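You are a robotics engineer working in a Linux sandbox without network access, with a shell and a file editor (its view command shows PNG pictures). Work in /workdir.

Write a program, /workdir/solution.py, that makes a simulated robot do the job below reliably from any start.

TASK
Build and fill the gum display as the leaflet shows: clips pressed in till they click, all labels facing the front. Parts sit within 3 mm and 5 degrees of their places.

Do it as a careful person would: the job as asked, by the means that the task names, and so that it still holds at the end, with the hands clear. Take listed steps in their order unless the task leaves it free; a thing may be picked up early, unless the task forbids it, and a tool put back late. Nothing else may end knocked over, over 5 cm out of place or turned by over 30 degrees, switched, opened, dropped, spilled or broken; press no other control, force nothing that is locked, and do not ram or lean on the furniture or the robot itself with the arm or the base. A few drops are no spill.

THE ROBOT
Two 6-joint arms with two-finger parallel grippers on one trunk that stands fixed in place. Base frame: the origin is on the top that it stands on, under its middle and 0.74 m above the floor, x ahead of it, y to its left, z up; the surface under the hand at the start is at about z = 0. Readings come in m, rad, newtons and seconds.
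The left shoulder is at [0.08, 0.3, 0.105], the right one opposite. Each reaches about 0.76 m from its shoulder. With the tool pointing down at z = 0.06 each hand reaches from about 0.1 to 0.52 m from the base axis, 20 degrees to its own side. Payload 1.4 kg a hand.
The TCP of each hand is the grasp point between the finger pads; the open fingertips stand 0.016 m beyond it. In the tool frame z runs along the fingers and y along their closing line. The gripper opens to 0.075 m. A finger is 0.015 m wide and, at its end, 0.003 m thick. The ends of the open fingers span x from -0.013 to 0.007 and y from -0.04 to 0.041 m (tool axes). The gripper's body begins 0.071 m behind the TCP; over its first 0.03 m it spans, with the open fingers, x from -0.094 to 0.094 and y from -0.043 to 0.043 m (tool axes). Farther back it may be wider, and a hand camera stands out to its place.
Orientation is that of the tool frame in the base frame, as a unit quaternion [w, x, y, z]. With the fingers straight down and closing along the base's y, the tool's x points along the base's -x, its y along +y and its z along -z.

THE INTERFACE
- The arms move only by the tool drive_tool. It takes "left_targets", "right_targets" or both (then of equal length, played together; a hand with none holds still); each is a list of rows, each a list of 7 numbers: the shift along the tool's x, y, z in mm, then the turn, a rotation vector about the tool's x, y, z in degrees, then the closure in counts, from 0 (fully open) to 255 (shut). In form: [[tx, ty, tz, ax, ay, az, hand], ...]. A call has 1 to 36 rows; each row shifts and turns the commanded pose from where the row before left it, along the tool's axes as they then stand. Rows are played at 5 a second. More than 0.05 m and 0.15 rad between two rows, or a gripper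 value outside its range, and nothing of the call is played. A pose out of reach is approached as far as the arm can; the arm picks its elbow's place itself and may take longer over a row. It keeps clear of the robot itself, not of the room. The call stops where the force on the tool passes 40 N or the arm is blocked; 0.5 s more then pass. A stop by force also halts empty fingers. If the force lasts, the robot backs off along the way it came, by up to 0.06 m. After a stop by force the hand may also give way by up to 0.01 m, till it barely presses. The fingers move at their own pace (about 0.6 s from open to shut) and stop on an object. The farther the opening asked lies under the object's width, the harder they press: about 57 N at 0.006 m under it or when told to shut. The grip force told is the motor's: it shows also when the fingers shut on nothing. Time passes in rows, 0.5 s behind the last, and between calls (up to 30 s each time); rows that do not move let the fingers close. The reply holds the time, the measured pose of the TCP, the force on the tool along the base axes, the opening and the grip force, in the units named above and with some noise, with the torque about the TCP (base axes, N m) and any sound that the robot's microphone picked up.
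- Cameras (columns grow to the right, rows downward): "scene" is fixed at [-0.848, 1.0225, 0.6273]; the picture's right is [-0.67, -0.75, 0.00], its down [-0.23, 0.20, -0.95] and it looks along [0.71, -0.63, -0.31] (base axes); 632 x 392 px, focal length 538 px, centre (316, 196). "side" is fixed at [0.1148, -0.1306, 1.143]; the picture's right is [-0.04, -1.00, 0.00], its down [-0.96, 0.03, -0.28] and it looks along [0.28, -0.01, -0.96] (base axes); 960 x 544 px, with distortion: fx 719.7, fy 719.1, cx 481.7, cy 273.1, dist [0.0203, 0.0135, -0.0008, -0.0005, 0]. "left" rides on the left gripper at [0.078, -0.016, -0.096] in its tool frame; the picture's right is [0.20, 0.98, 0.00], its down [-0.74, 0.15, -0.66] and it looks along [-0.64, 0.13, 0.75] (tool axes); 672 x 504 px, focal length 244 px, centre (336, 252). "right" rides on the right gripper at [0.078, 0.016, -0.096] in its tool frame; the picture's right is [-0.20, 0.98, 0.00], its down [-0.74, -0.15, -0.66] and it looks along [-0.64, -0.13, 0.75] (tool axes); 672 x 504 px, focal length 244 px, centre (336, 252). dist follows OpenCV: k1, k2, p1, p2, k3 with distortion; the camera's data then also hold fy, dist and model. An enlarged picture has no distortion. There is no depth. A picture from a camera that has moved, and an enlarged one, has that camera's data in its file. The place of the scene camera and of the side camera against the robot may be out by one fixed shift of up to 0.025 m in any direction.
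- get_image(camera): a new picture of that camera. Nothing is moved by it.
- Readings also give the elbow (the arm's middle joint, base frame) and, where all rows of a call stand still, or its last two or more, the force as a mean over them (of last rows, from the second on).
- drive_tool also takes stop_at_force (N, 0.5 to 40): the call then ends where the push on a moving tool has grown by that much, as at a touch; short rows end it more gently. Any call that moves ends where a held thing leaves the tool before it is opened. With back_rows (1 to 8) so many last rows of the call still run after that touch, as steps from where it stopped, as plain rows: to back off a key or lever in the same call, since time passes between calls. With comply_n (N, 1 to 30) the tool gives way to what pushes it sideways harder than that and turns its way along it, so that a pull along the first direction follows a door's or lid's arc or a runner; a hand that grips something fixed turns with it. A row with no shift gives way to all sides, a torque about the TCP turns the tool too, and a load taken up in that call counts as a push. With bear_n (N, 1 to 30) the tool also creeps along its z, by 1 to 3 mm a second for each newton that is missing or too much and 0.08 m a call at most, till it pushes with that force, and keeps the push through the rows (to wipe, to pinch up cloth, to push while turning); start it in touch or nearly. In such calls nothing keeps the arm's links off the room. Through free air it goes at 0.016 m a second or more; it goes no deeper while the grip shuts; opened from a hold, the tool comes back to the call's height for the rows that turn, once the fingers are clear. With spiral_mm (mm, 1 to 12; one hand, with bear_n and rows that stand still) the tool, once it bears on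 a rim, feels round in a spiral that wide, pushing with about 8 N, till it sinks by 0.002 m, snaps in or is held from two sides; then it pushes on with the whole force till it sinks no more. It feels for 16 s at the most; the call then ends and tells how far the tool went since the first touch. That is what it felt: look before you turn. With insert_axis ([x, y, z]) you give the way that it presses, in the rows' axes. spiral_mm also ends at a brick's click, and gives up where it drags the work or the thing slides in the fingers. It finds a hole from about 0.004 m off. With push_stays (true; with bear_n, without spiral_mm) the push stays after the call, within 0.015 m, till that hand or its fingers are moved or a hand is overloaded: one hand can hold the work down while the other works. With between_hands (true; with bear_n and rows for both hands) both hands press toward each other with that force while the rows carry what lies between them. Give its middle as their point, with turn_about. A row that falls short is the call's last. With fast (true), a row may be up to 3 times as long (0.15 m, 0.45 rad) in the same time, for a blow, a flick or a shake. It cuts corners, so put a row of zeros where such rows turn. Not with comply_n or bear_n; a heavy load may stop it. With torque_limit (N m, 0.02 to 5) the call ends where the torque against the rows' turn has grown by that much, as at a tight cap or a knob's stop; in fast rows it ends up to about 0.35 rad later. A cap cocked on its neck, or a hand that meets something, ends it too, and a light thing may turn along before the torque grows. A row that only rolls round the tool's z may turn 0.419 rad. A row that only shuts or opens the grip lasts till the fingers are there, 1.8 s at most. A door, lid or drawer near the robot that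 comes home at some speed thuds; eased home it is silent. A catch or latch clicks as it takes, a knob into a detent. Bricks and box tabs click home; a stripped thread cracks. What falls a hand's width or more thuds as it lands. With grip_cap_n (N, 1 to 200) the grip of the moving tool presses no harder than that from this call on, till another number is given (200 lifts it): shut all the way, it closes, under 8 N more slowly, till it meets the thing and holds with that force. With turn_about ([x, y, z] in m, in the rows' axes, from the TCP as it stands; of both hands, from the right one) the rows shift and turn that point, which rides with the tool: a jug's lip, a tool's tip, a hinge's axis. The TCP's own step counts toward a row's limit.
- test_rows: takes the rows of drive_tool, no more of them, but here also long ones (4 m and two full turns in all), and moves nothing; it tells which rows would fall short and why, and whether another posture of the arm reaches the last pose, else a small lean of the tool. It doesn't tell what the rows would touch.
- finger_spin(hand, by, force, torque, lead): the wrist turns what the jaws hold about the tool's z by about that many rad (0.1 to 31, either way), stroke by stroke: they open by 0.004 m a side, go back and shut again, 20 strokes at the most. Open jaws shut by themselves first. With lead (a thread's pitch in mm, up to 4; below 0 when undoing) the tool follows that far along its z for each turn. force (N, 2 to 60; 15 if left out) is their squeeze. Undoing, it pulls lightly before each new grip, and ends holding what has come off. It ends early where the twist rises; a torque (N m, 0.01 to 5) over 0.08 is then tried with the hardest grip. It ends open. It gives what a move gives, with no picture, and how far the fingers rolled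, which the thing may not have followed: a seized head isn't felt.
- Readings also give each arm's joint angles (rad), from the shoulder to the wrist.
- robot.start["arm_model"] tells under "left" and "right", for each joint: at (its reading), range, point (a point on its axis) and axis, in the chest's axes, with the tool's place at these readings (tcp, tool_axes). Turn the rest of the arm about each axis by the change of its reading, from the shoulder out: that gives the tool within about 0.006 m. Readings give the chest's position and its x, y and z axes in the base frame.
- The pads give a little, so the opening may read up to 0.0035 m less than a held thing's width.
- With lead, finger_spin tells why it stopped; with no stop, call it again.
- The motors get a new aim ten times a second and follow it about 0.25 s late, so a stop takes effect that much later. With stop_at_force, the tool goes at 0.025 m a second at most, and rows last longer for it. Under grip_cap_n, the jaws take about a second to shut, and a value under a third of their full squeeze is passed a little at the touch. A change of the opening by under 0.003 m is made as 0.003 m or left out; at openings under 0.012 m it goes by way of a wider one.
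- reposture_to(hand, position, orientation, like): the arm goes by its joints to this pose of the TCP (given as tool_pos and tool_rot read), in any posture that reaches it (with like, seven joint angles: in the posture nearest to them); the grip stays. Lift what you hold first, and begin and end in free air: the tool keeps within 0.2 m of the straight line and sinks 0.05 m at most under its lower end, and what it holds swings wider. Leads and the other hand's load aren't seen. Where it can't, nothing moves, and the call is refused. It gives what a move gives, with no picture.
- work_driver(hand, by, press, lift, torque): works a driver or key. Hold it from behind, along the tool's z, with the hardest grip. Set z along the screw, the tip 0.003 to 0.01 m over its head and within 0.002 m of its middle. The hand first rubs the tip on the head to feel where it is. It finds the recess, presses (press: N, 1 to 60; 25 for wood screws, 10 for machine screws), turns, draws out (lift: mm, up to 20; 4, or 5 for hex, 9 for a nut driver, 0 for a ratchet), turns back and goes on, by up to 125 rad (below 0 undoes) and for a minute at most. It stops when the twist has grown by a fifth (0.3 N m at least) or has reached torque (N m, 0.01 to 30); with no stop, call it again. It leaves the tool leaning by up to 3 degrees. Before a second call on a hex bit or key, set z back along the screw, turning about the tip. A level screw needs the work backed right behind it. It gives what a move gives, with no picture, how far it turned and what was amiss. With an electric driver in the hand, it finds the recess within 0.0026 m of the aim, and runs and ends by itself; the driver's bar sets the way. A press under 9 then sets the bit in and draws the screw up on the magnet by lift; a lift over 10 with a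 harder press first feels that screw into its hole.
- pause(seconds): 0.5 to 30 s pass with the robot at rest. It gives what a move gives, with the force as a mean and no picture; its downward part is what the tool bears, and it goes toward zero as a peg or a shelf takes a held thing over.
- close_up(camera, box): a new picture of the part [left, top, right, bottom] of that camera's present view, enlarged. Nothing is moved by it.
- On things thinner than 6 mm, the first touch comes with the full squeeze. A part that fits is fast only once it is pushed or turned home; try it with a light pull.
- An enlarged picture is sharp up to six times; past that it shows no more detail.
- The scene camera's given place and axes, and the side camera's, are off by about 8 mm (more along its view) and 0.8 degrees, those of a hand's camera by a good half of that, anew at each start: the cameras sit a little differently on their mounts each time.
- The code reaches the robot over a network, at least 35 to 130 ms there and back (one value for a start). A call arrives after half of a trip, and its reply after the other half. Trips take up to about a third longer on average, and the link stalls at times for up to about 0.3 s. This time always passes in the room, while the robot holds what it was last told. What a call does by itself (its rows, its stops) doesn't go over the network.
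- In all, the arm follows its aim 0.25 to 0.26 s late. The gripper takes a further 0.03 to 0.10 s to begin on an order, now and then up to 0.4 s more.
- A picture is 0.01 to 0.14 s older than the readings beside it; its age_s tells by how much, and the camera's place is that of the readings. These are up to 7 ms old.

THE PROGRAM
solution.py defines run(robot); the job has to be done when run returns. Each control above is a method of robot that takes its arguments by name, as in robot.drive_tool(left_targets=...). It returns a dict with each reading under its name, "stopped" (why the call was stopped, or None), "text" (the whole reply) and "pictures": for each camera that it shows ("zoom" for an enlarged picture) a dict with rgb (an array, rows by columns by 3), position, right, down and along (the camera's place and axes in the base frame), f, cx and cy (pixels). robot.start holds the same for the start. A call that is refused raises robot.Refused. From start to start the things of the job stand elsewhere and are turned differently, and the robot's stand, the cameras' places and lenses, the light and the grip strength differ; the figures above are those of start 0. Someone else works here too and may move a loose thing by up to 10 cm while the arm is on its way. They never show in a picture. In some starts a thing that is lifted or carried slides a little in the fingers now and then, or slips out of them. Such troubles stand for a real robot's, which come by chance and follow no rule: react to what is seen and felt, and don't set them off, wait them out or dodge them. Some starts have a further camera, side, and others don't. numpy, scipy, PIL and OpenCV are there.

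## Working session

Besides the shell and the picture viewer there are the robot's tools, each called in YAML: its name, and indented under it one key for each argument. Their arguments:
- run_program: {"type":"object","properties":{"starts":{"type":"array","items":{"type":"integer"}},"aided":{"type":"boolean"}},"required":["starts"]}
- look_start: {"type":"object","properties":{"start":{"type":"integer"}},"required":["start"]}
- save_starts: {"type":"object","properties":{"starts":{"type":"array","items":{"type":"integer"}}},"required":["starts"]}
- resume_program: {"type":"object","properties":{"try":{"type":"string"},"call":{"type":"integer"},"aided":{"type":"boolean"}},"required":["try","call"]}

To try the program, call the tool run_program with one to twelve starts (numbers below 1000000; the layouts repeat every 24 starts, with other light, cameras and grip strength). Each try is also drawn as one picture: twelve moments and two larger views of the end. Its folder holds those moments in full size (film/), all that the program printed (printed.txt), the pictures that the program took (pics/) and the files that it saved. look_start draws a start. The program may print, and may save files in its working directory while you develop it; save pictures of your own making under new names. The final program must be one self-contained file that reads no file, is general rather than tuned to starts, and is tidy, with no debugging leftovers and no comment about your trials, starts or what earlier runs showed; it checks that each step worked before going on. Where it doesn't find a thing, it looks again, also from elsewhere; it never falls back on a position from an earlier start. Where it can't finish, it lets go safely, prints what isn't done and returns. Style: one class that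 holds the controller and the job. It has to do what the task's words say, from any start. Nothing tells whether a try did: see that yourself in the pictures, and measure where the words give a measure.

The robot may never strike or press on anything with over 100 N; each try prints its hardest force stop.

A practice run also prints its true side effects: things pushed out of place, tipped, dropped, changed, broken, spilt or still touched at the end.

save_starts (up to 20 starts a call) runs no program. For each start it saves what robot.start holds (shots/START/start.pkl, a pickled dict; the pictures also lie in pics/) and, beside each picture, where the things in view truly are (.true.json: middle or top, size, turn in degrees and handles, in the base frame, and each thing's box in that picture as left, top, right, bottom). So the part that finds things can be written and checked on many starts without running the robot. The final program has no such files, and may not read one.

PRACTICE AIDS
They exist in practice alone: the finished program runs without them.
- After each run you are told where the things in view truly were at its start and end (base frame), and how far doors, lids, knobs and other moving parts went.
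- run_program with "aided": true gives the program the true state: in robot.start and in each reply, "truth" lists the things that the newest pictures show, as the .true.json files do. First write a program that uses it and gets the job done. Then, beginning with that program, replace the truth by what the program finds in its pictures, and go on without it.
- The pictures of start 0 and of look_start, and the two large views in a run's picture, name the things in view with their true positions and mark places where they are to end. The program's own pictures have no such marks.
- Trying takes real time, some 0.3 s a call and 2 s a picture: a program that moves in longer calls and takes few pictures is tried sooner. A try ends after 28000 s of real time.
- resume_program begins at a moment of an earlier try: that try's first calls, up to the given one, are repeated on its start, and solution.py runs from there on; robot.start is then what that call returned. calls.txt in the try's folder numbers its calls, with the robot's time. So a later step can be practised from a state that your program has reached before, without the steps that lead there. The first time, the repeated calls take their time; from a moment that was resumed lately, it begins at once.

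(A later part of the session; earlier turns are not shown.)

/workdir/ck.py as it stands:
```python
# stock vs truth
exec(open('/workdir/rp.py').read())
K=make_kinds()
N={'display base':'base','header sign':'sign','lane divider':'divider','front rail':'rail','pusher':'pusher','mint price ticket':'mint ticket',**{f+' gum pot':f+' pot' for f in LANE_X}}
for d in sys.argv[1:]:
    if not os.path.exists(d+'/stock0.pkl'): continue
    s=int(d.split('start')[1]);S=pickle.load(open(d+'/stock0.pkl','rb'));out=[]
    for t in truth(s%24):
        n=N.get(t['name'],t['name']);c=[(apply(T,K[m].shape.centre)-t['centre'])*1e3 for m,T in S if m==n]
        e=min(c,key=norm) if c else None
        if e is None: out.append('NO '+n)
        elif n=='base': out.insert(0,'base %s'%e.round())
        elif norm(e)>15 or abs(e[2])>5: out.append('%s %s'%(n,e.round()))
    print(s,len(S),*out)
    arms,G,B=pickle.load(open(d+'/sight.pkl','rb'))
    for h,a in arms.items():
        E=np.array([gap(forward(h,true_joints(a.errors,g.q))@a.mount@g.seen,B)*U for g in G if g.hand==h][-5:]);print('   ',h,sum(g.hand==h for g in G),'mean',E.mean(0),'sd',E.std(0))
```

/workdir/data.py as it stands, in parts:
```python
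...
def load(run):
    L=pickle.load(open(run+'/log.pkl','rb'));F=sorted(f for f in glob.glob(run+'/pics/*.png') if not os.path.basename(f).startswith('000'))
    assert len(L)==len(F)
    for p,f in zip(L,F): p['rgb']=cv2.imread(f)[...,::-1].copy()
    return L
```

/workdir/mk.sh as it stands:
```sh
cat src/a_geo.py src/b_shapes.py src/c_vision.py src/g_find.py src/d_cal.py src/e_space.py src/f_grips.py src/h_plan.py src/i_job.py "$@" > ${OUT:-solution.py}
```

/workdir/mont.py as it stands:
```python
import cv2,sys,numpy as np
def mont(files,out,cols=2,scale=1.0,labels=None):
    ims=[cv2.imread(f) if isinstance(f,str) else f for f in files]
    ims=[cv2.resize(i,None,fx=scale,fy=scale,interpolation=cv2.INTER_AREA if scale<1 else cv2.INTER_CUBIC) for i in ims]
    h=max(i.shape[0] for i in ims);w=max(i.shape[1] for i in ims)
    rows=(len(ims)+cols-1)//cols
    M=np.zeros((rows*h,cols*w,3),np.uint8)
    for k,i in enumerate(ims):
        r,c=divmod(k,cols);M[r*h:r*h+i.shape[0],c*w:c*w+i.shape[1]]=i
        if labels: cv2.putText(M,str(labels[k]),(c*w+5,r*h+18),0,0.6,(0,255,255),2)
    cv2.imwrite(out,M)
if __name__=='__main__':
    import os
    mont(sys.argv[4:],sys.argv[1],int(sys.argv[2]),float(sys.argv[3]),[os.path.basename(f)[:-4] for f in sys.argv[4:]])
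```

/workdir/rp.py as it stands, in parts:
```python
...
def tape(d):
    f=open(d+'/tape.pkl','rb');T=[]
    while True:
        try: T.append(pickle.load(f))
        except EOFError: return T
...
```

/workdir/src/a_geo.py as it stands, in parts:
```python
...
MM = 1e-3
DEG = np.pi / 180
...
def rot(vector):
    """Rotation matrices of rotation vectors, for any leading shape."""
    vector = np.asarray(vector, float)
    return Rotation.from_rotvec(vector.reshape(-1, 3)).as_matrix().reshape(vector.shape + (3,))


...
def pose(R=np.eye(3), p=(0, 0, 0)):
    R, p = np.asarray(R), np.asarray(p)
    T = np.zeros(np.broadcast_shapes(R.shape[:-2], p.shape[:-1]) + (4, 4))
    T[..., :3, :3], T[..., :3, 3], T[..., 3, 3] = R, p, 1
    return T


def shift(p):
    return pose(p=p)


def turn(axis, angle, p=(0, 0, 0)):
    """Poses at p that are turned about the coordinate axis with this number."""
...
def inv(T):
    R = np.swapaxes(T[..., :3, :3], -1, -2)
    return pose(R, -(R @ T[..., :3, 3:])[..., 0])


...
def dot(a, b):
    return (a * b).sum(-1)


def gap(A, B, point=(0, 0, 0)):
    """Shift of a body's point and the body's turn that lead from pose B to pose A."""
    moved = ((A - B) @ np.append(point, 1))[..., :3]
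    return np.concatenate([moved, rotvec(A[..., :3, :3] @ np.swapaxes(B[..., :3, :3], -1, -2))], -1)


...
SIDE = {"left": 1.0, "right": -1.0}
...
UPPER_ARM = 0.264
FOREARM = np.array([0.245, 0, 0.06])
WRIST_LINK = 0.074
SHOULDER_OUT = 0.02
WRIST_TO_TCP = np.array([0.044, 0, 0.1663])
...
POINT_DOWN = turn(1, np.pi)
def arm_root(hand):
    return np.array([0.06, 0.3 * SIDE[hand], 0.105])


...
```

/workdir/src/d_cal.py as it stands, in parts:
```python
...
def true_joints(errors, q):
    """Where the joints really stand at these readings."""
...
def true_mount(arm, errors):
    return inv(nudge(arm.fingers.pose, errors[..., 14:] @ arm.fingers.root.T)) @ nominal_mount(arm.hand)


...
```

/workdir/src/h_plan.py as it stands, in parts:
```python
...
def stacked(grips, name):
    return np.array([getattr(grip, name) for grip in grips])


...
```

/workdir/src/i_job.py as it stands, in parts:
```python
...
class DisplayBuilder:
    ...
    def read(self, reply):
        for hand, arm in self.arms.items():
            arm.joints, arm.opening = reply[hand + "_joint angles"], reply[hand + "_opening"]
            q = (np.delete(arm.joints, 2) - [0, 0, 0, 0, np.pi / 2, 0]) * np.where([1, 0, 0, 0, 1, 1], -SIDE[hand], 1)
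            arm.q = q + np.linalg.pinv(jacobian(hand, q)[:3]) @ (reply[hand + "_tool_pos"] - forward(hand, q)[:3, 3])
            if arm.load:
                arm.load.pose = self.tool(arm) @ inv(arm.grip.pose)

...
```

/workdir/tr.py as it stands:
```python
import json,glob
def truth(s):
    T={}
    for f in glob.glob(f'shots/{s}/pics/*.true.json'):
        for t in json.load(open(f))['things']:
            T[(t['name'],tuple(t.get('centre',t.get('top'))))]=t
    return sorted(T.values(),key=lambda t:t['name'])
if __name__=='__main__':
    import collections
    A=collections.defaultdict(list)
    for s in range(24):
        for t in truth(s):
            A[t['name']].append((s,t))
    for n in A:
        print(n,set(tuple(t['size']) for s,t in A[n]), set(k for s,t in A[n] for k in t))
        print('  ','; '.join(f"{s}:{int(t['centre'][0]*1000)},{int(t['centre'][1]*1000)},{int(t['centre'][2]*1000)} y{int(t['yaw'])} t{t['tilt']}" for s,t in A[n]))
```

run_program:
  starts: [12,13,14,15,16,17,18,19,20,21,22,23]

```text
start 12: the program ran to its end; ended at 122 s after 61 calls; force stops 0; side effects: none; picture: runs/018_start12/film.png
truly, at the start (base frame, m): display base middle [0.272, -0.192, 0.019], turned -1.0 degrees; mint gum pot middle [0.099, -0.438, 0.038], turned 48.0 degrees; mint gum pot middle [0.272, -0.365, 0.038], turned -42.0 degrees; strawberry gum pot middle [0.463, -0.513, 0.038], turned 20.0 degrees; strawberry gum pot middle [0.313, -0.458, 0.038], turned 10.0 degrees; lemon gum pot middle [0.474, -0.29, 0.038], turned 142.0 degrees; lemon gum pot middle [0.476, -0.407, 0.038], turned -109.0 degrees; header sign middle [0.335, -0.622, 0.089], turned -180.0 degrees; lane divider middle [0.191, -0.02, 0.005], turned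 102.0 degrees; lane divider middle [0.158, 0.103, 0.005], turned 5.0 degrees; lane divider middle [0.262, 0.248, 0.005], turned 166.0 degrees; lane divider middle [0.434, 0.277, 0.005], turned -170.0 degrees; front rail middle [0.449, 0.133, 0.005], turned -7.0 degrees; pusher middle [0.334, 0.007, 0.012], turned 79.0 degrees; mint price ticket middle [0.211, -0.713, 0.004], turned -10.0 degrees; pusher middle [0.507, -0.155, 0.012], turned 95.0 degrees
truly, at the end (base frame, m): display base middle [0.272, -0.192, 0.019], turned -1.0 degrees; mint gum pot middle [0.099, -0.438, 0.038], turned 48.0 degrees; mint gum pot middle [0.272, -0.365, 0.038], turned -42.0 degrees; strawberry gum pot middle [0.463, -0.513, 0.038], turned 20.0 degrees; strawberry gum pot middle [0.313, -0.458, 0.038], turned 10.0 degrees; lemon gum pot middle [0.474, -0.29, 0.038], turned 142.0 degrees; lemon gum pot middle [0.476, -0.407, 0.038], turned -109.0 degrees; header sign middle [0.335, -0.622, 0.089], turned -180.0 degrees; lane divider middle [0.191, -0.02, 0.005], turned 102.0 degrees; lane divider middle [0.158, 0.103, 0.005], turned 5.0 degrees; lane divider middle [0.262, 0.248, 0.005], turned 166.0 degrees; lane divider middle [0.434, 0.277, 0.005], turned -170.0 degrees; front rail middle [0.449, 0.133, 0.005], turned -7.0 degrees; pusher middle [0.334, 0.007, 0.012], turned 79.0 degrees; mint price ticket middle [0.211, -0.713, 0.004], turned -10.0 degrees; pusher middle [0.507, -0.155, 0.012], turned 95.0 degrees

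start 13: the program ran to its end; ended at 125 s after 61 calls; force stops 0; side effects: none; picture: runs/018_start13/film.png
truly, at the start (base frame, m): display base middle [0.378, -0.059, 0.019], turned -97.0 degrees; mint gum pot middle [0.081, -0.432, 0.038], turned 52.0 degrees; mint gum pot middle [0.366, -0.236, 0.038], turned -174.0 degrees; strawberry gum pot middle [0.143, -0.131, 0.038], turned 89.0 degrees; strawberry gum pot middle [0.288, -0.357, 0.038], turned 22.0 degrees; lemon gum pot middle [0.216, -0.074, 0.038], turned 93.0 degrees; lemon gum pot middle [0.271, -0.266, 0.038], turned 36.0 degrees; header sign middle [0.247, -0.464, 0.089], turned 170.0 degrees; lane divider middle [0.13, 0.033, 0.005], turned 124.0 degrees; lane divider middle [0.172, 0.209, 0.005], turned 55.0 degrees; lane divider middle [0.229, 0.354, 0.005], turned 1.0 degrees; lane divider middle [0.369, 0.263, 0.005], turned 46.0 degrees; front rail middle [0.431, 0.407, 0.005], turned 16.0 degrees; pusher middle [0.365, 0.114, 0.012], turned -93.0 degrees; mint price ticket middle [0.385, -0.347, 0.004], turned 130.0 degrees; pusher middle [0.459, 0.082, 0.012], turned 7.0 degrees
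truly, at the end (base frame, m): display base middle [0.378, -0.059, 0.019], turned -97.0 degrees; mint gum pot middle [0.081, -0.432, 0.038], turned 52.0 degrees; mint gum pot middle [0.366, -0.236, 0.038], turned -174.0 degrees; strawberry gum pot middle [0.143, -0.131, 0.038], turned 89.0 degrees; strawberry gum pot middle [0.288, -0.357, 0.038], turned 22.0 degrees; lemon gum pot middle [0.216, -0.074, 0.038], turned 93.0 degrees; lemon gum pot middle [0.271, -0.266, 0.038], turned 36.0 degrees; header sign middle [0.247, -0.464, 0.089], turned 170.0 degrees; lane divider middle [0.13, 0.033, 0.005], turned 124.0 degrees; lane divider middle [0.172, 0.209, 0.005], turned 55.0 degrees; lane divider middle [0.229, 0.354, 0.005], turned 1.0 degrees; lane divider middle [0.369, 0.263, 0.005], turned 46.0 degrees; front rail middle [0.431, 0.407, 0.005], turned 16.0 degrees; pusher middle [0.365, 0.114, 0.012], turned -93.0 degrees; mint price ticket middle [0.385, -0.347, 0.004], turned 130.0 degrees; pusher middle [0.459, 0.082, 0.012], turned 7.0 degrees

start 14: the program ran to its end; ended at 124 s after 61 calls; force stops 0; side effects: none; picture: runs/018_start14/film.png
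truly, at the start (base frame, m): display base middle [0.371, -0.141, 0.019], turned -91.0 degrees; mint gum pot middle [0.495, -0.613, 0.038], turned 98.0 degrees; mint gum pot middle [0.152, -0.56, 0.038], turned -175.0 degrees; strawberry gum pot middle [0.385, -0.309, 0.038], turned -157.0 degrees; strawberry gum pot middle [0.156, -0.23, 0.038], turned -49.0 degrees; lemon gum pot middle [0.191, -0.396, 0.038], turned 11.0 degrees; lemon gum pot middle [0.504, -0.521, 0.038], turned 97.0 degrees; header sign middle [0.329, -0.561, 0.089], turned 179.0 degrees; lane divider middle [0.367, 0.119, 0.005], turned 79.0 degrees; lane divider middle [0.164, 0.246, 0.005], turned 171.0 degrees; lane divider middle [0.559, 0.037, 0.005], turned 14.0 degrees; lane divider middle [0.134, -0.008, 0.005], turned 116.0 degrees; front rail middle [0.41, 0.204, 0.005], turned -170.0 degrees; pusher middle [0.102, -0.131, 0.012], turned 65.0 degrees; mint price ticket middle [0.39, -0.428, 0.004], turned -180.0 degrees; pusher middle [0.409, 0.299, 0.012], turned -21.0 degrees
truly, at the end (base frame, m): display base middle [0.371, -0.141, 0.019], turned -91.0 degrees; mint gum pot middle [0.495, -0.613, 0.038], turned 98.0 degrees; mint gum pot middle [0.152, -0.56, 0.038], turned -175.0 degrees; strawberry gum pot middle [0.385, -0.309, 0.038], turned -157.0 degrees; strawberry gum pot middle [0.156, -0.23, 0.038], turned -49.0 degrees; lemon gum pot middle [0.191, -0.396, 0.038], turned 11.0 degrees; lemon gum pot middle [0.504, -0.521, 0.038], turned 97.0 degrees; header sign middle [0.329, -0.561, 0.089], turned 179.0 degrees; lane divider middle [0.367, 0.119, 0.005], turned 79.0 degrees; lane divider middle [0.164, 0.246, 0.005], turned 171.0 degrees; lane divider middle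 [0.559, 0.037, 0.005], turned 14.0 degrees; lane divider middle [0.134, -0.008, 0.005], turned 116.0 degrees; front rail middle [0.41, 0.204, 0.005], turned -170.0 degrees; pusher middle [0.102, -0.131, 0.012], turned 65.0 degrees; mint price ticket middle [0.39, -0.428, 0.004], turned -180.0 degrees; pusher middle [0.409, 0.299, 0.012], turned -21.0 degrees

start 15: the program ran to its end; ended at 122 s after 61 calls; force stops 0; side effects: none; picture: runs/018_start15/film.png
truly, at the start (base frame, m): display base middle [0.414, -0.185, 0.019], turned -88.0 degrees; mint gum pot middle [0.449, -0.446, 0.038], turned 27.0 degrees; mint gum pot middle [0.358, -0.445, 0.038], turned 173.0 degrees; strawberry gum pot middle [0.526, -0.518, 0.038], turned -71.0 degrees; strawberry gum pot middle [0.252, -0.341, 0.038], turned -115.0 degrees; lemon gum pot middle [0.374, -0.69, 0.038], turned -103.0 degrees; lemon gum pot middle [0.176, -0.403, 0.038], turned -4.0 degrees; header sign middle [0.422, -0.591, 0.089], turned -173.0 degrees; lane divider middle [0.152, -0.256, 0.005], turned -164.0 degrees; lane divider middle [0.187, -0.079, 0.005], turned 69.0 degrees; lane divider middle [0.27, 0.079, 0.005], turned 60.0 degrees; lane divider middle [0.287, 0.264, 0.005], turned 169.0 degrees; front rail middle [0.43, 0.229, 0.005], turned 123.0 degrees; pusher middle [0.468, 0.033, 0.012], turned 162.0 degrees; mint price ticket middle [0.34, -0.528, 0.004], turned -23.0 degrees; pusher middle [0.395, 0.068, 0.012], turned 5.0 degrees
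truly, at the end (base frame, m): display base middle [0.414, -0.185, 0.019], turned -88.0 degrees; mint gum pot middle [0.449, -0.446, 0.038], turned 27.0 degrees; mint gum pot middle [0.358, -0.445, 0.038], turned 173.0 degrees; strawberry gum pot middle [0.526, -0.518, 0.038], turned -71.0 degrees; strawberry gum pot middle [0.252, -0.341, 0.038], turned -115.0 degrees; lemon gum pot middle [0.374, -0.69, 0.038], turned -103.0 degrees; lemon gum pot middle [0.176, -0.403, 0.038], turned -4.0 degrees; header sign middle [0.422, -0.591, 0.089], turned -173.0 degrees; lane divider middle [0.152, -0.256, 0.005], turned -164.0 degrees; lane divider middle [0.187, -0.079, 0.005], turned 69.0 degrees; lane divider middle [0.27, 0.079, 0.005], turned 60.0 degrees; lane divider middle [0.287, 0.264, 0.005], turned 169.0 degrees; front rail middle [0.43, 0.229, 0.005], turned 123.0 degrees; pusher middle [0.468, 0.033, 0.012], turned 162.0 degrees; mint price ticket middle [0.34, -0.528, 0.004], turned -23.0 degrees; pusher middle [0.395, 0.068, 0.012], turned 5.0 degrees

start 16: the program ran to its end; ended at 124 s after 61 calls; force stops 0; side effects: none; picture: runs/018_start16/film.png
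truly, at the start (base frame, m): display base middle [0.387, -0.084, 0.019], turned -98.0 degrees; mint gum pot middle [0.347, -0.299, 0.038], turned -98.0 degrees; mint gum pot middle [0.342, -0.413, 0.038], turned 179.0 degrees; strawberry gum pot middle [0.202, -0.546, 0.038], turned -175.0 degrees; strawberry gum pot middle [0.499, -0.333, 0.038], turned -169.0 degrees; lemon gum pot middle [0.069, -0.156, 0.038], turned 150.0 degrees; lemon gum pot middle [0.484, -0.583, 0.038], turned 143.0 degrees; header sign middle [0.348, -0.499, 0.089], turned -180.0 degrees; lane divider middle [0.136, 0.03, 0.005], turned -129.0 degrees; lane divider middle [0.381, 0.128, 0.005], turned 75.0 degrees; lane divider middle [0.137, -0.093, 0.005], turned 83.0 degrees; lane divider middle [0.136, 0.184, 0.005], turned 123.0 degrees; front rail middle [0.333, 0.309, 0.005], turned 179.0 degrees; pusher middle [0.437, 0.22, 0.012], turned 131.0 degrees; mint price ticket middle [0.185, -0.193, 0.004], turned -179.0 degrees; pusher middle [0.16, 0.348, 0.012], turned -75.0 degrees
truly, at the end (base frame, m): display base middle [0.387, -0.084, 0.019], turned -98.0 degrees; mint gum pot middle [0.347, -0.299, 0.038], turned -98.0 degrees; mint gum pot middle [0.342, -0.413, 0.038], turned 179.0 degrees; strawberry gum pot middle [0.202, -0.546, 0.038], turned -175.0 degrees; strawberry gum pot middle [0.499, -0.333, 0.038], turned -169.0 degrees; lemon gum pot middle [0.069, -0.156, 0.038], turned 150.0 degrees; lemon gum pot middle [0.484, -0.583, 0.038], turned 143.0 degrees; header sign middle [0.348, -0.499, 0.089], turned -180.0 degrees; lane divider middle [0.136, 0.03, 0.005], turned -129.0 degrees; lane divider middle [0.381, 0.128, 0.005], turned 75.0 degrees; lane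 divider middle [0.137, -0.093, 0.005], turned 83.0 degrees; lane divider middle [0.136, 0.184, 0.005], turned 123.0 degrees; front rail middle [0.333, 0.309, 0.005], turned 179.0 degrees; pusher middle [0.437, 0.22, 0.012], turned 131.0 degrees; mint price ticket middle [0.185, -0.193, 0.004], turned -179.0 degrees; pusher middle [0.16, 0.348, 0.012], turned -75.0 degrees

start 17: the program ran to its end; ended at 114 s after 61 calls; force stops 0; side effects: none; picture: runs/018_start17/film.png
truly, at the start (base frame, m): display base middle [0.274, -0.103, 0.019], turned 19.0 degrees; mint gum pot middle [0.424, -0.428, 0.038], turned -86.0 degrees; mint gum pot middle [0.526, -0.119, 0.038], turned -152.0 degrees; strawberry gum pot middle [0.458, -0.27, 0.038], turned -13.0 degrees; strawberry gum pot middle [0.497, -0.387, 0.038], turned -16.0 degrees; lemon gum pot middle [0.242, -0.386, 0.038], turned -169.0 degrees; lemon gum pot middle [0.566, -0.323, 0.038], turned 132.0 degrees; header sign middle [0.479, -0.49, 0.089], turned -168.0 degrees; lane divider middle [0.299, 0.074, 0.02], turned -78.0 degrees; lane divider middle [0.434, 0.121, 0.005], turned -116.0 degrees; lane divider middle [0.28, 0.162, 0.005], turned 148.0 degrees; lane divider middle [0.177, 0.116, 0.005], turned -6.0 degrees; front rail middle [0.328, 0.388, 0.005], turned -13.0 degrees; pusher middle [0.511, -0.03, 0.012], turned -45.0 degrees; mint price ticket middle [0.327, -0.289, 0.004], turned 49.0 degrees; pusher middle [0.382, 0.297, 0.012], turned 68.0 degrees
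truly, at the end (base frame, m): display base middle [0.274, -0.103, 0.019], turned 19.0 degrees; mint gum pot middle [0.424, -0.428, 0.038], turned -86.0 degrees; mint gum pot middle [0.526, -0.119, 0.038], turned -152.0 degrees; strawberry gum pot middle [0.458, -0.27, 0.038], turned -13.0 degrees; strawberry gum pot middle [0.497, -0.387, 0.038], turned -16.0 degrees; lemon gum pot middle [0.242, -0.386, 0.038], turned -169.0 degrees; lemon gum pot middle [0.566, -0.323, 0.038], turned 132.0 degrees; header sign middle [0.479, -0.49, 0.089], turned -168.0 degrees; lane divider middle [0.299, 0.074, 0.02], turned -78.0 degrees; lane divider middle [0.434, 0.121, 0.005], turned -116.0 degrees; lane divider middle [0.28, 0.162, 0.005], turned 148.0 degrees; lane divider middle [0.177, 0.116, 0.005], turned -6.0 degrees; front rail middle [0.328, 0.388, 0.005], turned -13.0 degrees; pusher middle [0.511, -0.03, 0.012], turned -45.0 degrees; mint price ticket middle [0.327, -0.289, 0.004], turned 49.0 degrees; pusher middle [0.382, 0.297, 0.012], turned 68.0 degrees

start 18: the program ran to its end; ended at 122 s after 61 calls; force stops 0; side effects: none; picture: runs/018_start18/film.png
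truly, at the start (base frame, m): display base middle [0.404, -0.188, 0.019], turned -90.0 degrees; mint gum pot middle [0.398, -0.527, 0.038], turned 88.0 degrees; mint gum pot middle [0.192, -0.391, 0.038], turned 47.0 degrees; strawberry gum pot middle [0.432, -0.384, 0.038], turned -158.0 degrees; strawberry gum pot middle [0.658, -0.446, 0.038], turned 80.0 degrees; lemon gum pot middle [0.529, -0.441, 0.038], turned 147.0 degrees; lemon gum pot middle [0.346, -0.44, 0.038], turned 33.0 degrees; header sign middle [0.453, -0.609, 0.089], turned -173.0 degrees; lane divider middle [0.474, 0.163, 0.005], turned 8.0 degrees; lane divider middle [0.147, 0.172, 0.005], turned -106.0 degrees; lane divider middle [0.194, 0.009, 0.005], turned -161.0 degrees; lane divider middle [0.375, 0.065, 0.005], turned 102.0 degrees; front rail middle [0.36, 0.288, 0.005], turned -87.0 degrees; pusher middle [0.259, 0.131, 0.012], turned -172.0 degrees; mint price ticket middle [0.165, -0.484, 0.004], turned -70.0 degrees; pusher middle [0.27, 0.036, 0.012], turned 148.0 degrees
truly, at the end (base frame, m): display base middle [0.404, -0.188, 0.019], turned -90.0 degrees; mint gum pot middle [0.398, -0.527, 0.038], turned 88.0 degrees; mint gum pot middle [0.192, -0.391, 0.038], turned 47.0 degrees; strawberry gum pot middle [0.432, -0.384, 0.038], turned -158.0 degrees; strawberry gum pot middle [0.658, -0.446, 0.038], turned 80.0 degrees; lemon gum pot middle [0.529, -0.441, 0.038], turned 147.0 degrees; lemon gum pot middle [0.346, -0.44, 0.038], turned 33.0 degrees; header sign middle [0.453, -0.609, 0.089], turned -173.0 degrees; lane divider middle [0.474, 0.163, 0.005], turned 8.0 degrees; lane divider middle [0.147, 0.172, 0.005], turned -106.0 degrees; lane divider middle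 [0.194, 0.009, 0.005], turned -161.0 degrees; lane divider middle [0.375, 0.065, 0.005], turned 102.0 degrees; front rail middle [0.36, 0.288, 0.005], turned -87.0 degrees; pusher middle [0.259, 0.131, 0.012], turned -172.0 degrees; pusher middle [0.27, 0.036, 0.012], turned 148.0 degrees; strawberry price ticket middle [0.236, -0.18, 0.004], turned -21.0 degrees

start 19: the program ran to its end; ended at 121 s after 61 calls; force stops 0; side effects: none; picture: runs/018_start19/film.png
truly, at the start (base frame, m): display base middle [0.361, -0.145, 0.019], turned -83.0 degrees; mint gum pot middle [0.353, -0.416, 0.038], turned -150.0 degrees; mint gum pot middle [0.097, -0.457, 0.038], turned 88.0 degrees; strawberry gum pot middle [0.132, -0.177, 0.038], turned 79.0 degrees; strawberry gum pot middle [0.455, -0.333, 0.038], turned -28.0 degrees; lemon gum pot middle [0.215, -0.489, 0.038], turned 54.0 degrees; lemon gum pot middle [0.214, -0.35, 0.038], turned 7.0 degrees; header sign middle [0.377, -0.536, 0.089], turned -171.0 degrees; lane divider middle [0.263, 0.076, 0.005], turned -52.0 degrees; lane divider middle [0.205, -0.145, 0.005], turned -165.0 degrees; lane divider middle [0.117, 0.089, 0.005], turned 35.0 degrees; lane divider middle [0.27, 0.322, 0.005], turned -93.0 degrees; front rail middle [0.372, 0.23, 0.005], turned 0.0 degrees; pusher middle [0.411, 0.035, 0.012], turned -38.0 degrees; mint price ticket middle [0.368, -0.33, 0.004], turned 5.0 degrees; pusher middle [0.159, 0.207, 0.012], turned 105.0 degrees
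truly, at the end (base frame, m): display base middle [0.361, -0.145, 0.019], turned -83.0 degrees; mint gum pot middle [0.353, -0.416, 0.038], turned -150.0 degrees; mint gum pot middle [0.097, -0.457, 0.038], turned 88.0 degrees; strawberry gum pot middle [0.132, -0.177, 0.038], turned 79.0 degrees; strawberry gum pot middle [0.455, -0.333, 0.038], turned -28.0 degrees; lemon gum pot middle [0.215, -0.489, 0.038], turned 54.0 degrees; lemon gum pot middle [0.214, -0.35, 0.038], turned 7.0 degrees; header sign middle [0.377, -0.536, 0.089], turned -171.0 degrees; lane divider middle [0.263, 0.076, 0.005], turned -52.0 degrees; lane divider middle [0.205, -0.145, 0.005], turned -165.0 degrees; lane divider middle [0.117, 0.089, 0.005], turned 35.0 degrees; lane divider middle [0.27, 0.322, 0.005], turned -93.0 degrees; front rail middle [0.372, 0.23, 0.005], turned 0.0 degrees; pusher middle [0.411, 0.035, 0.012], turned -38.0 degrees; mint price ticket middle [0.368, -0.33, 0.004], turned 5.0 degrees; pusher middle [0.159, 0.207, 0.012], turned 105.0 degrees

start 20: the program ran to its end; ended at 119 s after 61 calls; force stops 0; side effects: none; picture: runs/018_start20/film.png
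truly, at the start (base frame, m): display base middle [0.356, -0.214, 0.019], turned -81.0 degrees; mint gum pot middle [0.438, -0.405, 0.038], turned 124.0 degrees; mint gum pot middle [0.476, -0.488, 0.038], turned 3.0 degrees; strawberry gum pot middle [0.313, -0.524, 0.038], turned 175.0 degrees; strawberry gum pot middle [0.228, -0.515, 0.038], turned -113.0 degrees; lemon gum pot middle [0.29, -0.414, 0.038], turned -75.0 degrees; lemon gum pot middle [0.524, -0.693, 0.038], turned 137.0 degrees; header sign middle [0.412, -0.622, 0.089], turned -169.0 degrees; lane divider middle [0.401, -0.005, 0.005], turned -103.0 degrees; lane divider middle [0.169, -0.227, 0.005], turned 43.0 degrees; lane divider middle [0.087, -0.098, 0.005], turned 116.0 degrees; lane divider middle [0.282, 0.018, 0.006], turned -176.0 degrees; front rail middle [0.363, 0.234, 0.005], turned 26.0 degrees; pusher middle [0.238, 0.084, 0.012], turned 29.0 degrees; mint price ticket middle [0.154, -0.357, 0.004], turned -171.0 degrees; pusher middle [0.121, 0.103, 0.012], turned -54.0 degrees
truly, at the end (base frame, m): display base middle [0.356, -0.214, 0.019], turned -81.0 degrees; mint gum pot middle [0.438, -0.405, 0.038], turned 124.0 degrees; mint gum pot middle [0.476, -0.488, 0.038], turned 3.0 degrees; strawberry gum pot middle [0.313, -0.524, 0.038], turned 175.0 degrees; strawberry gum pot middle [0.228, -0.515, 0.038], turned -113.0 degrees; lemon gum pot middle [0.29, -0.414, 0.038], turned -75.0 degrees; lemon gum pot middle [0.524, -0.693, 0.038], turned 137.0 degrees; header sign middle [0.412, -0.622, 0.089], turned -169.0 degrees; lane divider middle [0.401, -0.005, 0.005], turned -103.0 degrees; lane divider middle [0.169, -0.227, 0.005], turned 43.0 degrees; lane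 divider middle [0.087, -0.098, 0.005], turned 116.0 degrees; lane divider middle [0.282, 0.018, 0.006], turned -176.0 degrees; front rail middle [0.363, 0.234, 0.005], turned 26.0 degrees; pusher middle [0.238, 0.084, 0.012], turned 29.0 degrees; mint price ticket middle [0.154, -0.357, 0.004], turned -171.0 degrees; pusher middle [0.121, 0.103, 0.012], turned -54.0 degrees

start 21: the program ran to its end; ended at 117 s after 61 calls; force stops 0; side effects: none; picture: runs/018_start21/film.png
truly, at the start (base frame, m): display base middle [0.433, -0.206, 0.019], turned -75.0 degrees; mint gum pot middle [0.281, -0.302, 0.038], turned 136.0 degrees; mint gum pot middle [0.305, -0.393, 0.038], turned -107.0 degrees; strawberry gum pot middle [0.423, -0.516, 0.038], turned -97.0 degrees; strawberry gum pot middle [0.209, -0.54, 0.038], turned 5.0 degrees; lemon gum pot middle [0.48, -0.377, 0.038], turned 61.0 degrees; lemon gum pot middle [0.578, -0.71, 0.038], turned -137.0 degrees; header sign middle [0.494, -0.625, 0.089], turned -165.0 degrees; lane divider middle [0.198, -0.167, 0.005], turned 0.0 degrees; lane divider middle [0.186, -0.048, 0.02], turned -107.0 degrees; lane divider middle [0.559, 0.142, 0.005], turned -161.0 degrees; lane divider middle [0.319, 0.013, 0.005], turned -73.0 degrees; front rail middle [0.305, 0.268, 0.005], turned -56.0 degrees; pusher middle [0.466, 0.025, 0.012], turned -141.0 degrees; mint price ticket middle [0.465, -0.718, 0.004], turned -95.0 degrees; pusher middle [0.095, 0.049, 0.012], turned 65.0 degrees
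truly, at the end (base frame, m): display base middle [0.433, -0.206, 0.019], turned -75.0 degrees; mint gum pot middle [0.281, -0.302, 0.038], turned 136.0 degrees; mint gum pot middle [0.305, -0.393, 0.038], turned -107.0 degrees; strawberry gum pot middle [0.423, -0.516, 0.038], turned -97.0 degrees; strawberry gum pot middle [0.209, -0.54, 0.038], turned 5.0 degrees; lemon gum pot middle [0.48, -0.377, 0.038], turned 61.0 degrees; lemon gum pot middle [0.578, -0.71, 0.038], turned -137.0 degrees; header sign middle [0.494, -0.625, 0.089], turned -165.0 degrees; lane divider middle [0.198, -0.167, 0.005], turned 0.0 degrees; lane divider middle [0.186, -0.048, 0.02], turned -107.0 degrees; lane divider middle [0.559, 0.142, 0.005], turned -161.0 degrees; lane divider middle [0.319, 0.013, 0.005], turned -73.0 degrees; front rail middle [0.305, 0.268, 0.005], turned -56.0 degrees; pusher middle [0.466, 0.025, 0.012], turned -141.0 degrees; mint price ticket middle [0.465, -0.718, 0.004], turned -95.0 degrees; pusher middle [0.095, 0.049, 0.012], turned 65.0 degrees

start 22: the program ran to its end; ended at 117 s after 61 calls; force stops 0; side effects: none; picture: runs/018_start22/film.png
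truly, at the start (base frame, m): display base middle [0.419, -0.208, 0.019], turned -84.0 degrees; mint gum pot middle [0.527, -0.477, 0.038], turned -11.0 degrees; mint gum pot middle [0.477, -0.381, 0.038], turned -75.0 degrees; strawberry gum pot middle [0.353, -0.557, 0.038], turned -156.0 degrees; strawberry gum pot middle [0.351, -0.471, 0.038], turned 177.0 degrees; lemon gum pot middle [0.483, -0.716, 0.038], turned 176.0 degrees; lemon gum pot middle [0.3, -0.385, 0.038], turned 97.0 degrees; header sign middle [0.432, -0.629, 0.089], turned -174.0 degrees; lane divider middle [0.226, -0.174, 0.005], turned -139.0 degrees; lane divider middle [0.289, -0.037, 0.005], turned 64.0 degrees; lane divider middle [0.506, 0.132, 0.005], turned -174.0 degrees; lane divider middle [0.413, 0.047, 0.005], turned 41.0 degrees; front rail middle [0.316, 0.201, 0.005], turned -174.0 degrees; pusher middle [0.269, 0.14, 0.012], turned 104.0 degrees; mint price ticket middle [0.233, -0.577, 0.004], turned 14.0 degrees; pusher middle [0.417, -0.058, 0.012], turned 63.0 degrees
truly, at the end (base frame, m): display base middle [0.419, -0.208, 0.019], turned -84.0 degrees; mint gum pot middle [0.527, -0.477, 0.038], turned -11.0 degrees; mint gum pot middle [0.477, -0.381, 0.038], turned -75.0 degrees; strawberry gum pot middle [0.353, -0.557, 0.038], turned -156.0 degrees; strawberry gum pot middle [0.351, -0.471, 0.038], turned 177.0 degrees; lemon gum pot middle [0.483, -0.716, 0.038], turned 176.0 degrees; lemon gum pot middle [0.3, -0.385, 0.038], turned 97.0 degrees; header sign middle [0.432, -0.629, 0.089], turned -174.0 degrees; lane divider middle [0.226, -0.174, 0.005], turned -139.0 degrees; lane divider middle [0.289, -0.037, 0.005], turned 64.0 degrees; lane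 divider middle [0.506, 0.132, 0.005], turned -174.0 degrees; lane divider middle [0.413, 0.047, 0.005], turned 41.0 degrees; front rail middle [0.316, 0.201, 0.005], turned -174.0 degrees; pusher middle [0.269, 0.14, 0.012], turned 104.0 degrees; mint price ticket middle [0.233, -0.577, 0.004], turned 14.0 degrees; pusher middle [0.417, -0.058, 0.012], turned 63.0 degrees

start 23: the program ran to its end; ended at 120 s after 61 calls; force stops 0; side effects: none; picture: runs/018_start23/film.png
truly, at the start (base frame, m): display base middle [0.421, -0.222, 0.019], turned -84.0 degrees; mint gum pot middle [0.341, -0.423, 0.038], turned 51.0 degrees; mint gum pot middle [0.42, -0.491, 0.038], turned 5.0 degrees; strawberry gum pot middle [0.61, -0.733, 0.038], turned -45.0 degrees; strawberry gum pot middle [0.302, -0.544, 0.038], turned -135.0 degrees; lemon gum pot middle [0.252, -0.356, 0.038], turned -66.0 degrees; lemon gum pot middle [0.274, -0.64, 0.038], turned 113.0 degrees; header sign middle [0.436, -0.643, 0.089], turned -174.0 degrees; lane divider middle [0.259, -0.039, 0.005], turned -39.0 degrees; lane divider middle [0.228, -0.222, 0.005], turned -108.0 degrees; lane divider middle [0.506, 0.117, 0.005], turned 177.0 degrees; lane divider middle [0.381, 0.018, 0.005], turned 12.0 degrees; front rail middle [0.264, 0.207, 0.005], turned -170.0 degrees; pusher middle [0.464, -0.041, 0.012], turned -34.0 degrees; mint price ticket middle [0.522, -0.512, 0.004], turned 29.0 degrees; pusher middle [0.307, 0.081, 0.012], turned 172.0 degrees
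truly, at the end (base frame, m): display base middle [0.421, -0.222, 0.019], turned -84.0 degrees; mint gum pot middle [0.341, -0.423, 0.038], turned 51.0 degrees; mint gum pot middle [0.42, -0.491, 0.038], turned 5.0 degrees; strawberry gum pot middle [0.61, -0.733, 0.038], turned -45.0 degrees; strawberry gum pot middle [0.302, -0.544, 0.038], turned -135.0 degrees; lemon gum pot middle [0.252, -0.356, 0.038], turned -66.0 degrees; lemon gum pot middle [0.274, -0.64, 0.038], turned 113.0 degrees; header sign middle [0.436, -0.643, 0.089], turned -174.0 degrees; lane divider middle [0.259, -0.039, 0.005], turned -39.0 degrees; lane divider middle [0.228, -0.222, 0.005], turned -108.0 degrees; lane divider middle [0.506, 0.117, 0.005], turned 177.0 degrees; lane divider middle [0.381, 0.018, 0.005], turned 12.0 degrees; front rail middle [0.264, 0.207, 0.005], turned -170.0 degrees; pusher middle [0.464, -0.041, 0.012], turned -34.0 degrees; mint price ticket middle [0.522, -0.512, 0.004], turned 29.0 degrees; pusher middle [0.307, 0.081, 0.012], turned 172.0 degrees
```

```bash
cd /workdir; python ck.py runs/018_* | grep -v mean
```

```text
12 23 base [-7. -2.  0.] sign [-15.  -6.   0.] mint ticket [-20.  -8.   0.] strawberry pot [-14.  -8.   0.] strawberry pot [-15.  -6.   0.]
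13 23 base [  8. -13.   0.] rail [ 32. -10.  -0.] sign [-15. -12.   0.] divider [15. -3. -1.] divider [24. -2. -1.] divider [ 22. -12.  -1.] mint pot [318.  76. -15.] mint ticket [ -6. -16.   1.] pusher [ 14. -12.   0.] pusher [ 14. -17.   0.]
14 23 base [-2. -7.  0.]
15 23 base [1. 4. 0.]
16 23 base [-3.  4.  0.]
17 23 base [ -5. -14.   0.] rail [ 14. -13.   8.] sign [-31. -27.   0.] divider [  0. -16.   0.] divider [  5. -24.  -1.] divider [  7. -17.  -1.] lemon pot [-25. -15.   0.] lemon pot [-19. -32.   0.] mint pot [-28. -23.   0.] mint pot [ -7. -29.   0.] mint ticket [-18. -19.   1.] pusher [ -2. -27.   0.] pusher [ 15. -18.   0.] strawberry pot [-15. -25.   0.] strawberry pot [-25. -27.   0.]
18 23 base [4. 4. 0.]
19 23 base [-9. -1.  0.] rail [-15.   8.  -0.]
20 23 base [-2.  4.  0.]
21 23 base [-0. -4.  0.] rail [2. 6. 8.]
22 23 base [  2. -11.   0.] sign [-11. -15.   0.] divider [ 11. -13.  -1.] lemon pot [-16. -15.   0.] mint pot [ -9. -16.   0.] mint ticket [-13. -10.   1.] strawberry pot [-11. -14.   0.]
23 23 base [-3. -2.  0.]
```

```bash
cd /workdir && cat > t8.py <<'EOF'
exec(open('/workdir/rp.py').read())
from scipy.optimize import least_squares
D=[]
for d in sorted(glob.glob('runs/018_*')):
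    s=int(d.split('start')[1]);arms,G,B=pickle.load(open(d+'/sight.pkl','rb'));t=[t for t in truth(s%24) if t['name']=='display base'][0]
    D.append(Record(s=s,arms=arms,G=G,B=B,c=np.array(t['centre'][:2]),yaw=t['yaw']))
# extra per-arm parameters: name -> count
EX=dict(rootp=3,rootr=2,link=4,mount=6,depth=1,side=3)
off={};n=0
for k,c in EX.items(): off[k]=slice(n,n+c);n+=c
def fk(h,q,e):
    m=SIDE[h];L=e[off['link']]*MM;sd=e[off['side']]*DEG
    T=pose(rot(np.r_[e[off['rootr']]*[m,1],0]*DEG),arm_root(h)+e[off['rootp']]*[1,m,1]*MM)@turn(2,q[...,0])@turn(0,sd[0])@turn(1,q[...,1],(SHOULDER_OUT+L[0])*X)
    T=T@turn(1,q[...,2]-np.pi/2,(UPPER_ARM+L[1])*Z)@turn(0,sd[1])@turn(1,q[...,3]-np.pi/2,FOREARM+L[2]*X)@turn(2,sd[2])
    return T@turn(0,-q[...,4],-(WRIST_LINK+L[3])*Z)@POINT_DOWN@turn(2,q[...,5])@shift(WRIST_TO_TCP)
def res(d,x,E,usetruth,raw=False):
    B=d.B@turn(2,x[2]*DEG,x[:3]*[MM,MM,0]);P=[x[3:43]];R=[]
    if usetruth: P.append((B[:2,3]-d.c)/.4e-3)
    for k,(h,a) in enumerate(d.arms.items()):
        er=x[3+20*k:23+20*k];own=[g for g in d.G if g.hand==h];q,seen,W=(stacked(own,n) for n in('q','seen','weights'));e=E[k];m=SIDE[h]
        seen=seen.copy();seen[:,:3,3]*=1+e[off['depth']]/1000;mo=e[off['mount']]*[1,m,1,m,1,m]
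        F=fk(h,true_joints(er,q),e)@pose(rot(mo[3:]*DEG),mo[:3]*MM)@true_mount(a,er)@seen
        g=gap(F,B);R.append(g);w=(W@g[...,None])[...,0];r2=dot(w,w)[:,None];P.append((w*np.sqrt(15*np.log1p(r2/15)/r2)).ravel())
    return (B,R) if raw else np.concatenate(P)
def jac(f,x):
    r=f(x);return r,np.array([(f(x+1e-3*e)-r)/1e-3 for e in np.eye(len(x))]).reshape(len(x),len(r)).T
def shared(names):
    idx=np.concatenate([np.arange(n)[off[k]] for k in names]+[[]]).astype(int);e=np.zeros(n)
    X=[np.r_[0,0,0,d.arms['left'].errors,d.arms['right'].errors] for d in D]
    for it in range(5):
        H=np.eye(len(idx))*.01;g=np.zeros(len(idx));S=[];tot=0
        for d,x in zip(D,X):
            def f(y): e2=e.copy();e2[idx]=y[43:];return res(d,y,[e2,e2],True)
            r,J=jac(f,np.r_[x,e[idx]]);tot+=r@r;A,Bm=J[:,:43],J[:,43:];Pi=np.linalg.pinv(A);Br=Bm-A@Pi@Bm;H+=Br.T@Br;g+=Br.T@r;S.append((Pi,r,Bm))
        st=-np.linalg.solve(H,g);e[idx]+=st
        for x,(Pi,r,Bm) in zip(X,S): x-=Pi@(r+Bm@st)
    X=np.array(X);print(names,'%.0f'%tot,e[idx],flush=True);return e,X
if __name__=='__main__':
    e,X=shared([]);Er=X[:,3:].reshape(-1,20);print(Er.mean(0),Er.std(0),sep='\n')
    for k in EX: shared([k])
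EOF
sed -i 's/X=\[np.r_/XS=[np.r_/; s/zip(D,X)/zip(D,XS)/; s/zip(X,S)/zip(XS,S)/; s/X=np.array(X);/XS=np.array(XS);/; s/return e,X$/return e,XS/; s/e,X=shared(\[\]);Er=X/e,XS=shared([]);Er=XS/' t8.py; time python t8.py
```

```text
[] 3209 []
[-0.07  0.02 -0.09  0.3   0.07 -0.17  0.28  0.41  0.36 -0.17 -0.03 -0.02  0.04  0.06 -0.73  0.12  0.08  0.1  -0.54 -0.01]
[0.42 0.68 0.53 1.03 0.64 1.1  1.16 0.36 0.5  0.64 0.08 0.03 0.16 1.02 0.59 0.83 1.04 1.16 0.6  0.34]
['rootp'] 3127 [ 1.65 -0.93  0.79]
['rootr'] 2536 [ 0.19 -0.84]
['link'] 3183 [-0.02 -0.28  0.67 -1.97]
['mount'] 3083 [ 0.76  0.33 -0.26 -0.22  0.12  1.25]
['depth'] 3209 [-0.21]
['side'] 3199 [ 0.07  0.08 -0.05]
real	0m14.108s
user	0m27.659s
sys	0m0.084s
```

```bash
cd /workdir && export OMP_NUM_THREADS=1 OPENBLAS_NUM_THREADS=1 && sed -i 's/depth=1,side=3)/depth=1,side=3,btilt=2,wtilt=2,scale=6,sin=6,cos=6)/; s/        g=gap(F,B);/        g=gap(F,pose(rot(np.r_[e[off["wtilt"]],0]*DEG)@B[:3,:3]@rot(np.r_[e[off["btilt"]],0]*DEG),B[:3,3]));/; s/true_joints(er,q),e)/true_joints(er,q)+DEG*(q*e[off["scale"]]+np.sin(q)*e[off["sin"]]+np.cos(q)*e[off["cos"]]),e)/' t8.py && cat > t9.py <<'EOF'
__name__='x';exec(open('/workdir/t8.py').read())
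for k in (['btilt'],['wtilt'],['scale'],['sin'],['cos'],['rootr','rootp'],['rootr','btilt'],['rootr','wtilt'],['rootr','mount'],['rootr','scale'],['rootr','link']): shared(k)
e,XS=shared(['rootr'])
for d,x in zip(D,XS):
    def f(y):
        E=np.zeros((2,n));E[:,off['rootr']]=y[43:].reshape(2,2);return res(d,y,E,True)
    r=least_squares(f,np.r_[x,0,-.8,0,-.8],diff_step=None,max_nfev=10);print(d.s,d.yaw,r.x[43:],np.sqrt(np.diag(np.linalg.inv(r.jac.T@r.jac)))[43:],'%.0f'%(2*r.cost),6*len(d.G),tape('runs/018_start%d'%d.s)[0][2]['chest axes'])
EOF
time python t9.py
```

```text
['btilt'] 2978 [-0.48 -0.  ]
['wtilt'] 2934 [-0.03  0.52]
['scale'] 3152 [ 0.12  0.11  0.04 -0.14  0.13  0.04]
['sin'] 3149 [ 0.14  0.08 -0.33 -0.29  0.12  0.07]
['cos'] 3191 [ 0.05 -0.71 -0.05  0.17 -0.08  0.04]
['rootr', 'rootp'] 2350 [ 0.19 -0.89  3.03 -0.21  0.19]
['rootr', 'btilt'] 2516 [ 0.21 -0.97  0.14 -0.06]
['rootr', 'wtilt'] 2459 [ 0.15 -1.33  0.14 -0.49]
['rootr', 'mount'] 2447 [ 0.16 -0.84  0.53  0.55  0.55 -0.21  0.1   1.11]
['rootr', 'scale'] 2507 [ 0.15 -0.9  -0.06  0.11  0.   -0.12 -0.23  0.02]
['rootr', 'link'] 2525 [ 0.2  -0.83 -0.13 -0.06  0.58 -0.92]
['rootr'] 2536 [ 0.19 -0.84]
12 -1.0 [ 0.43 -0.64 -0.18  0.09] [0.14 0.11 0.19 0.2 ] 187 84 [[1.0, 0.0, 0.0], [0.0, 1.0, 0.0], [0.0, 0.0, 1.0]]
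13 -97.0 [-0.43 -1.9   0.54 -0.6 ] [0.2  0.23 0.12 0.11] 371 102 [[1.0, 0.0, 0.0], [0.0, 1.0, 0.0], [0.0, 0.0, 1.0]]
14 -91.0 [ 0.02 -1.26  0.52 -0.21] [0.14 0.09 0.1  0.12] 126 108 [[1.0, 0.0, 0.0], [0.0, 1.0, 0.0], [0.0, 0.0, 1.0]]
15 -88.0 [ 0.19 -0.46 -0.18 -1.5 ] [0.14 0.14 0.11 0.14] 71 96 [[1.0, 0.0, 0.0], [0.0, 1.0, 0.0], [0.0, 0.0, 1.0]]
16 -98.0 [ 0.44 -0.68  0.14 -1.05] [0.1  0.1  0.1  0.11] 143 114 [[1.0, 0.0, 0.0], [0.0, 1.0, 0.0], [0.0, 0.0, 1.0]]
17 19.0 [-0.98 -0.55  0.63 -0.56] [0.21 0.19 0.14 0.15] 461 96 [[1.0, 0.0, 0.0], [0.0, 1.0, 0.0], [0.0, 0.0, 1.0]]
18 -90.0 [ 0.24 -1.09 -0.23 -1.35] [0.15 0.13 0.12 0.12] 106 90 [[1.0, 0.0, 0.0], [0.0, 1.0, 0.0], [0.0, 0.0, 1.0]]
19 -83.0 [-0.5  -0.27 -0.06 -0.56] [0.17 0.16 0.14 0.2 ] 319 102 [[1.0, 0.0, 0.0], [0.0, 1.0, 0.0], [0.0, 0.0, 1.0]]
20 -81.0 [ 0.49 -0.78  0.15 -0.86] [0.2  0.13 0.08 0.1 ] 108 108 [[1.0, 0.0, 0.0], [0.0, 1.0, 0.0], [0.0, 0.0, 1.0]]
21 -75.0 [ 0.27 -0.86  0.28 -0.84] [0.2  0.15 0.11 0.15] 95 102 [[1.0, 0.0, 0.0], [0.0, 1.0, 0.0], [0.0, 0.0, 1.0]]
22 -84.0 [ 0.08 -0.44  0.48 -0.85] [0.29 0.21 0.13 0.18] 180 84 [[1.0, 0.0, 0.0], [0.0, 1.0, 0.0], [0.0, 0.0, 1.0]]
23 -84.0 [ 0.39 -1.17  0.26 -1.2 ] [0.21 0.16 0.11 0.16] 130 96 [[1.0, 0.0, 0.0], [0.0, 1.0, 0.0], [0.0, 0.0, 1.0]]
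real	0m31.740s
user	0m31.505s
sys	0m0.073s
```

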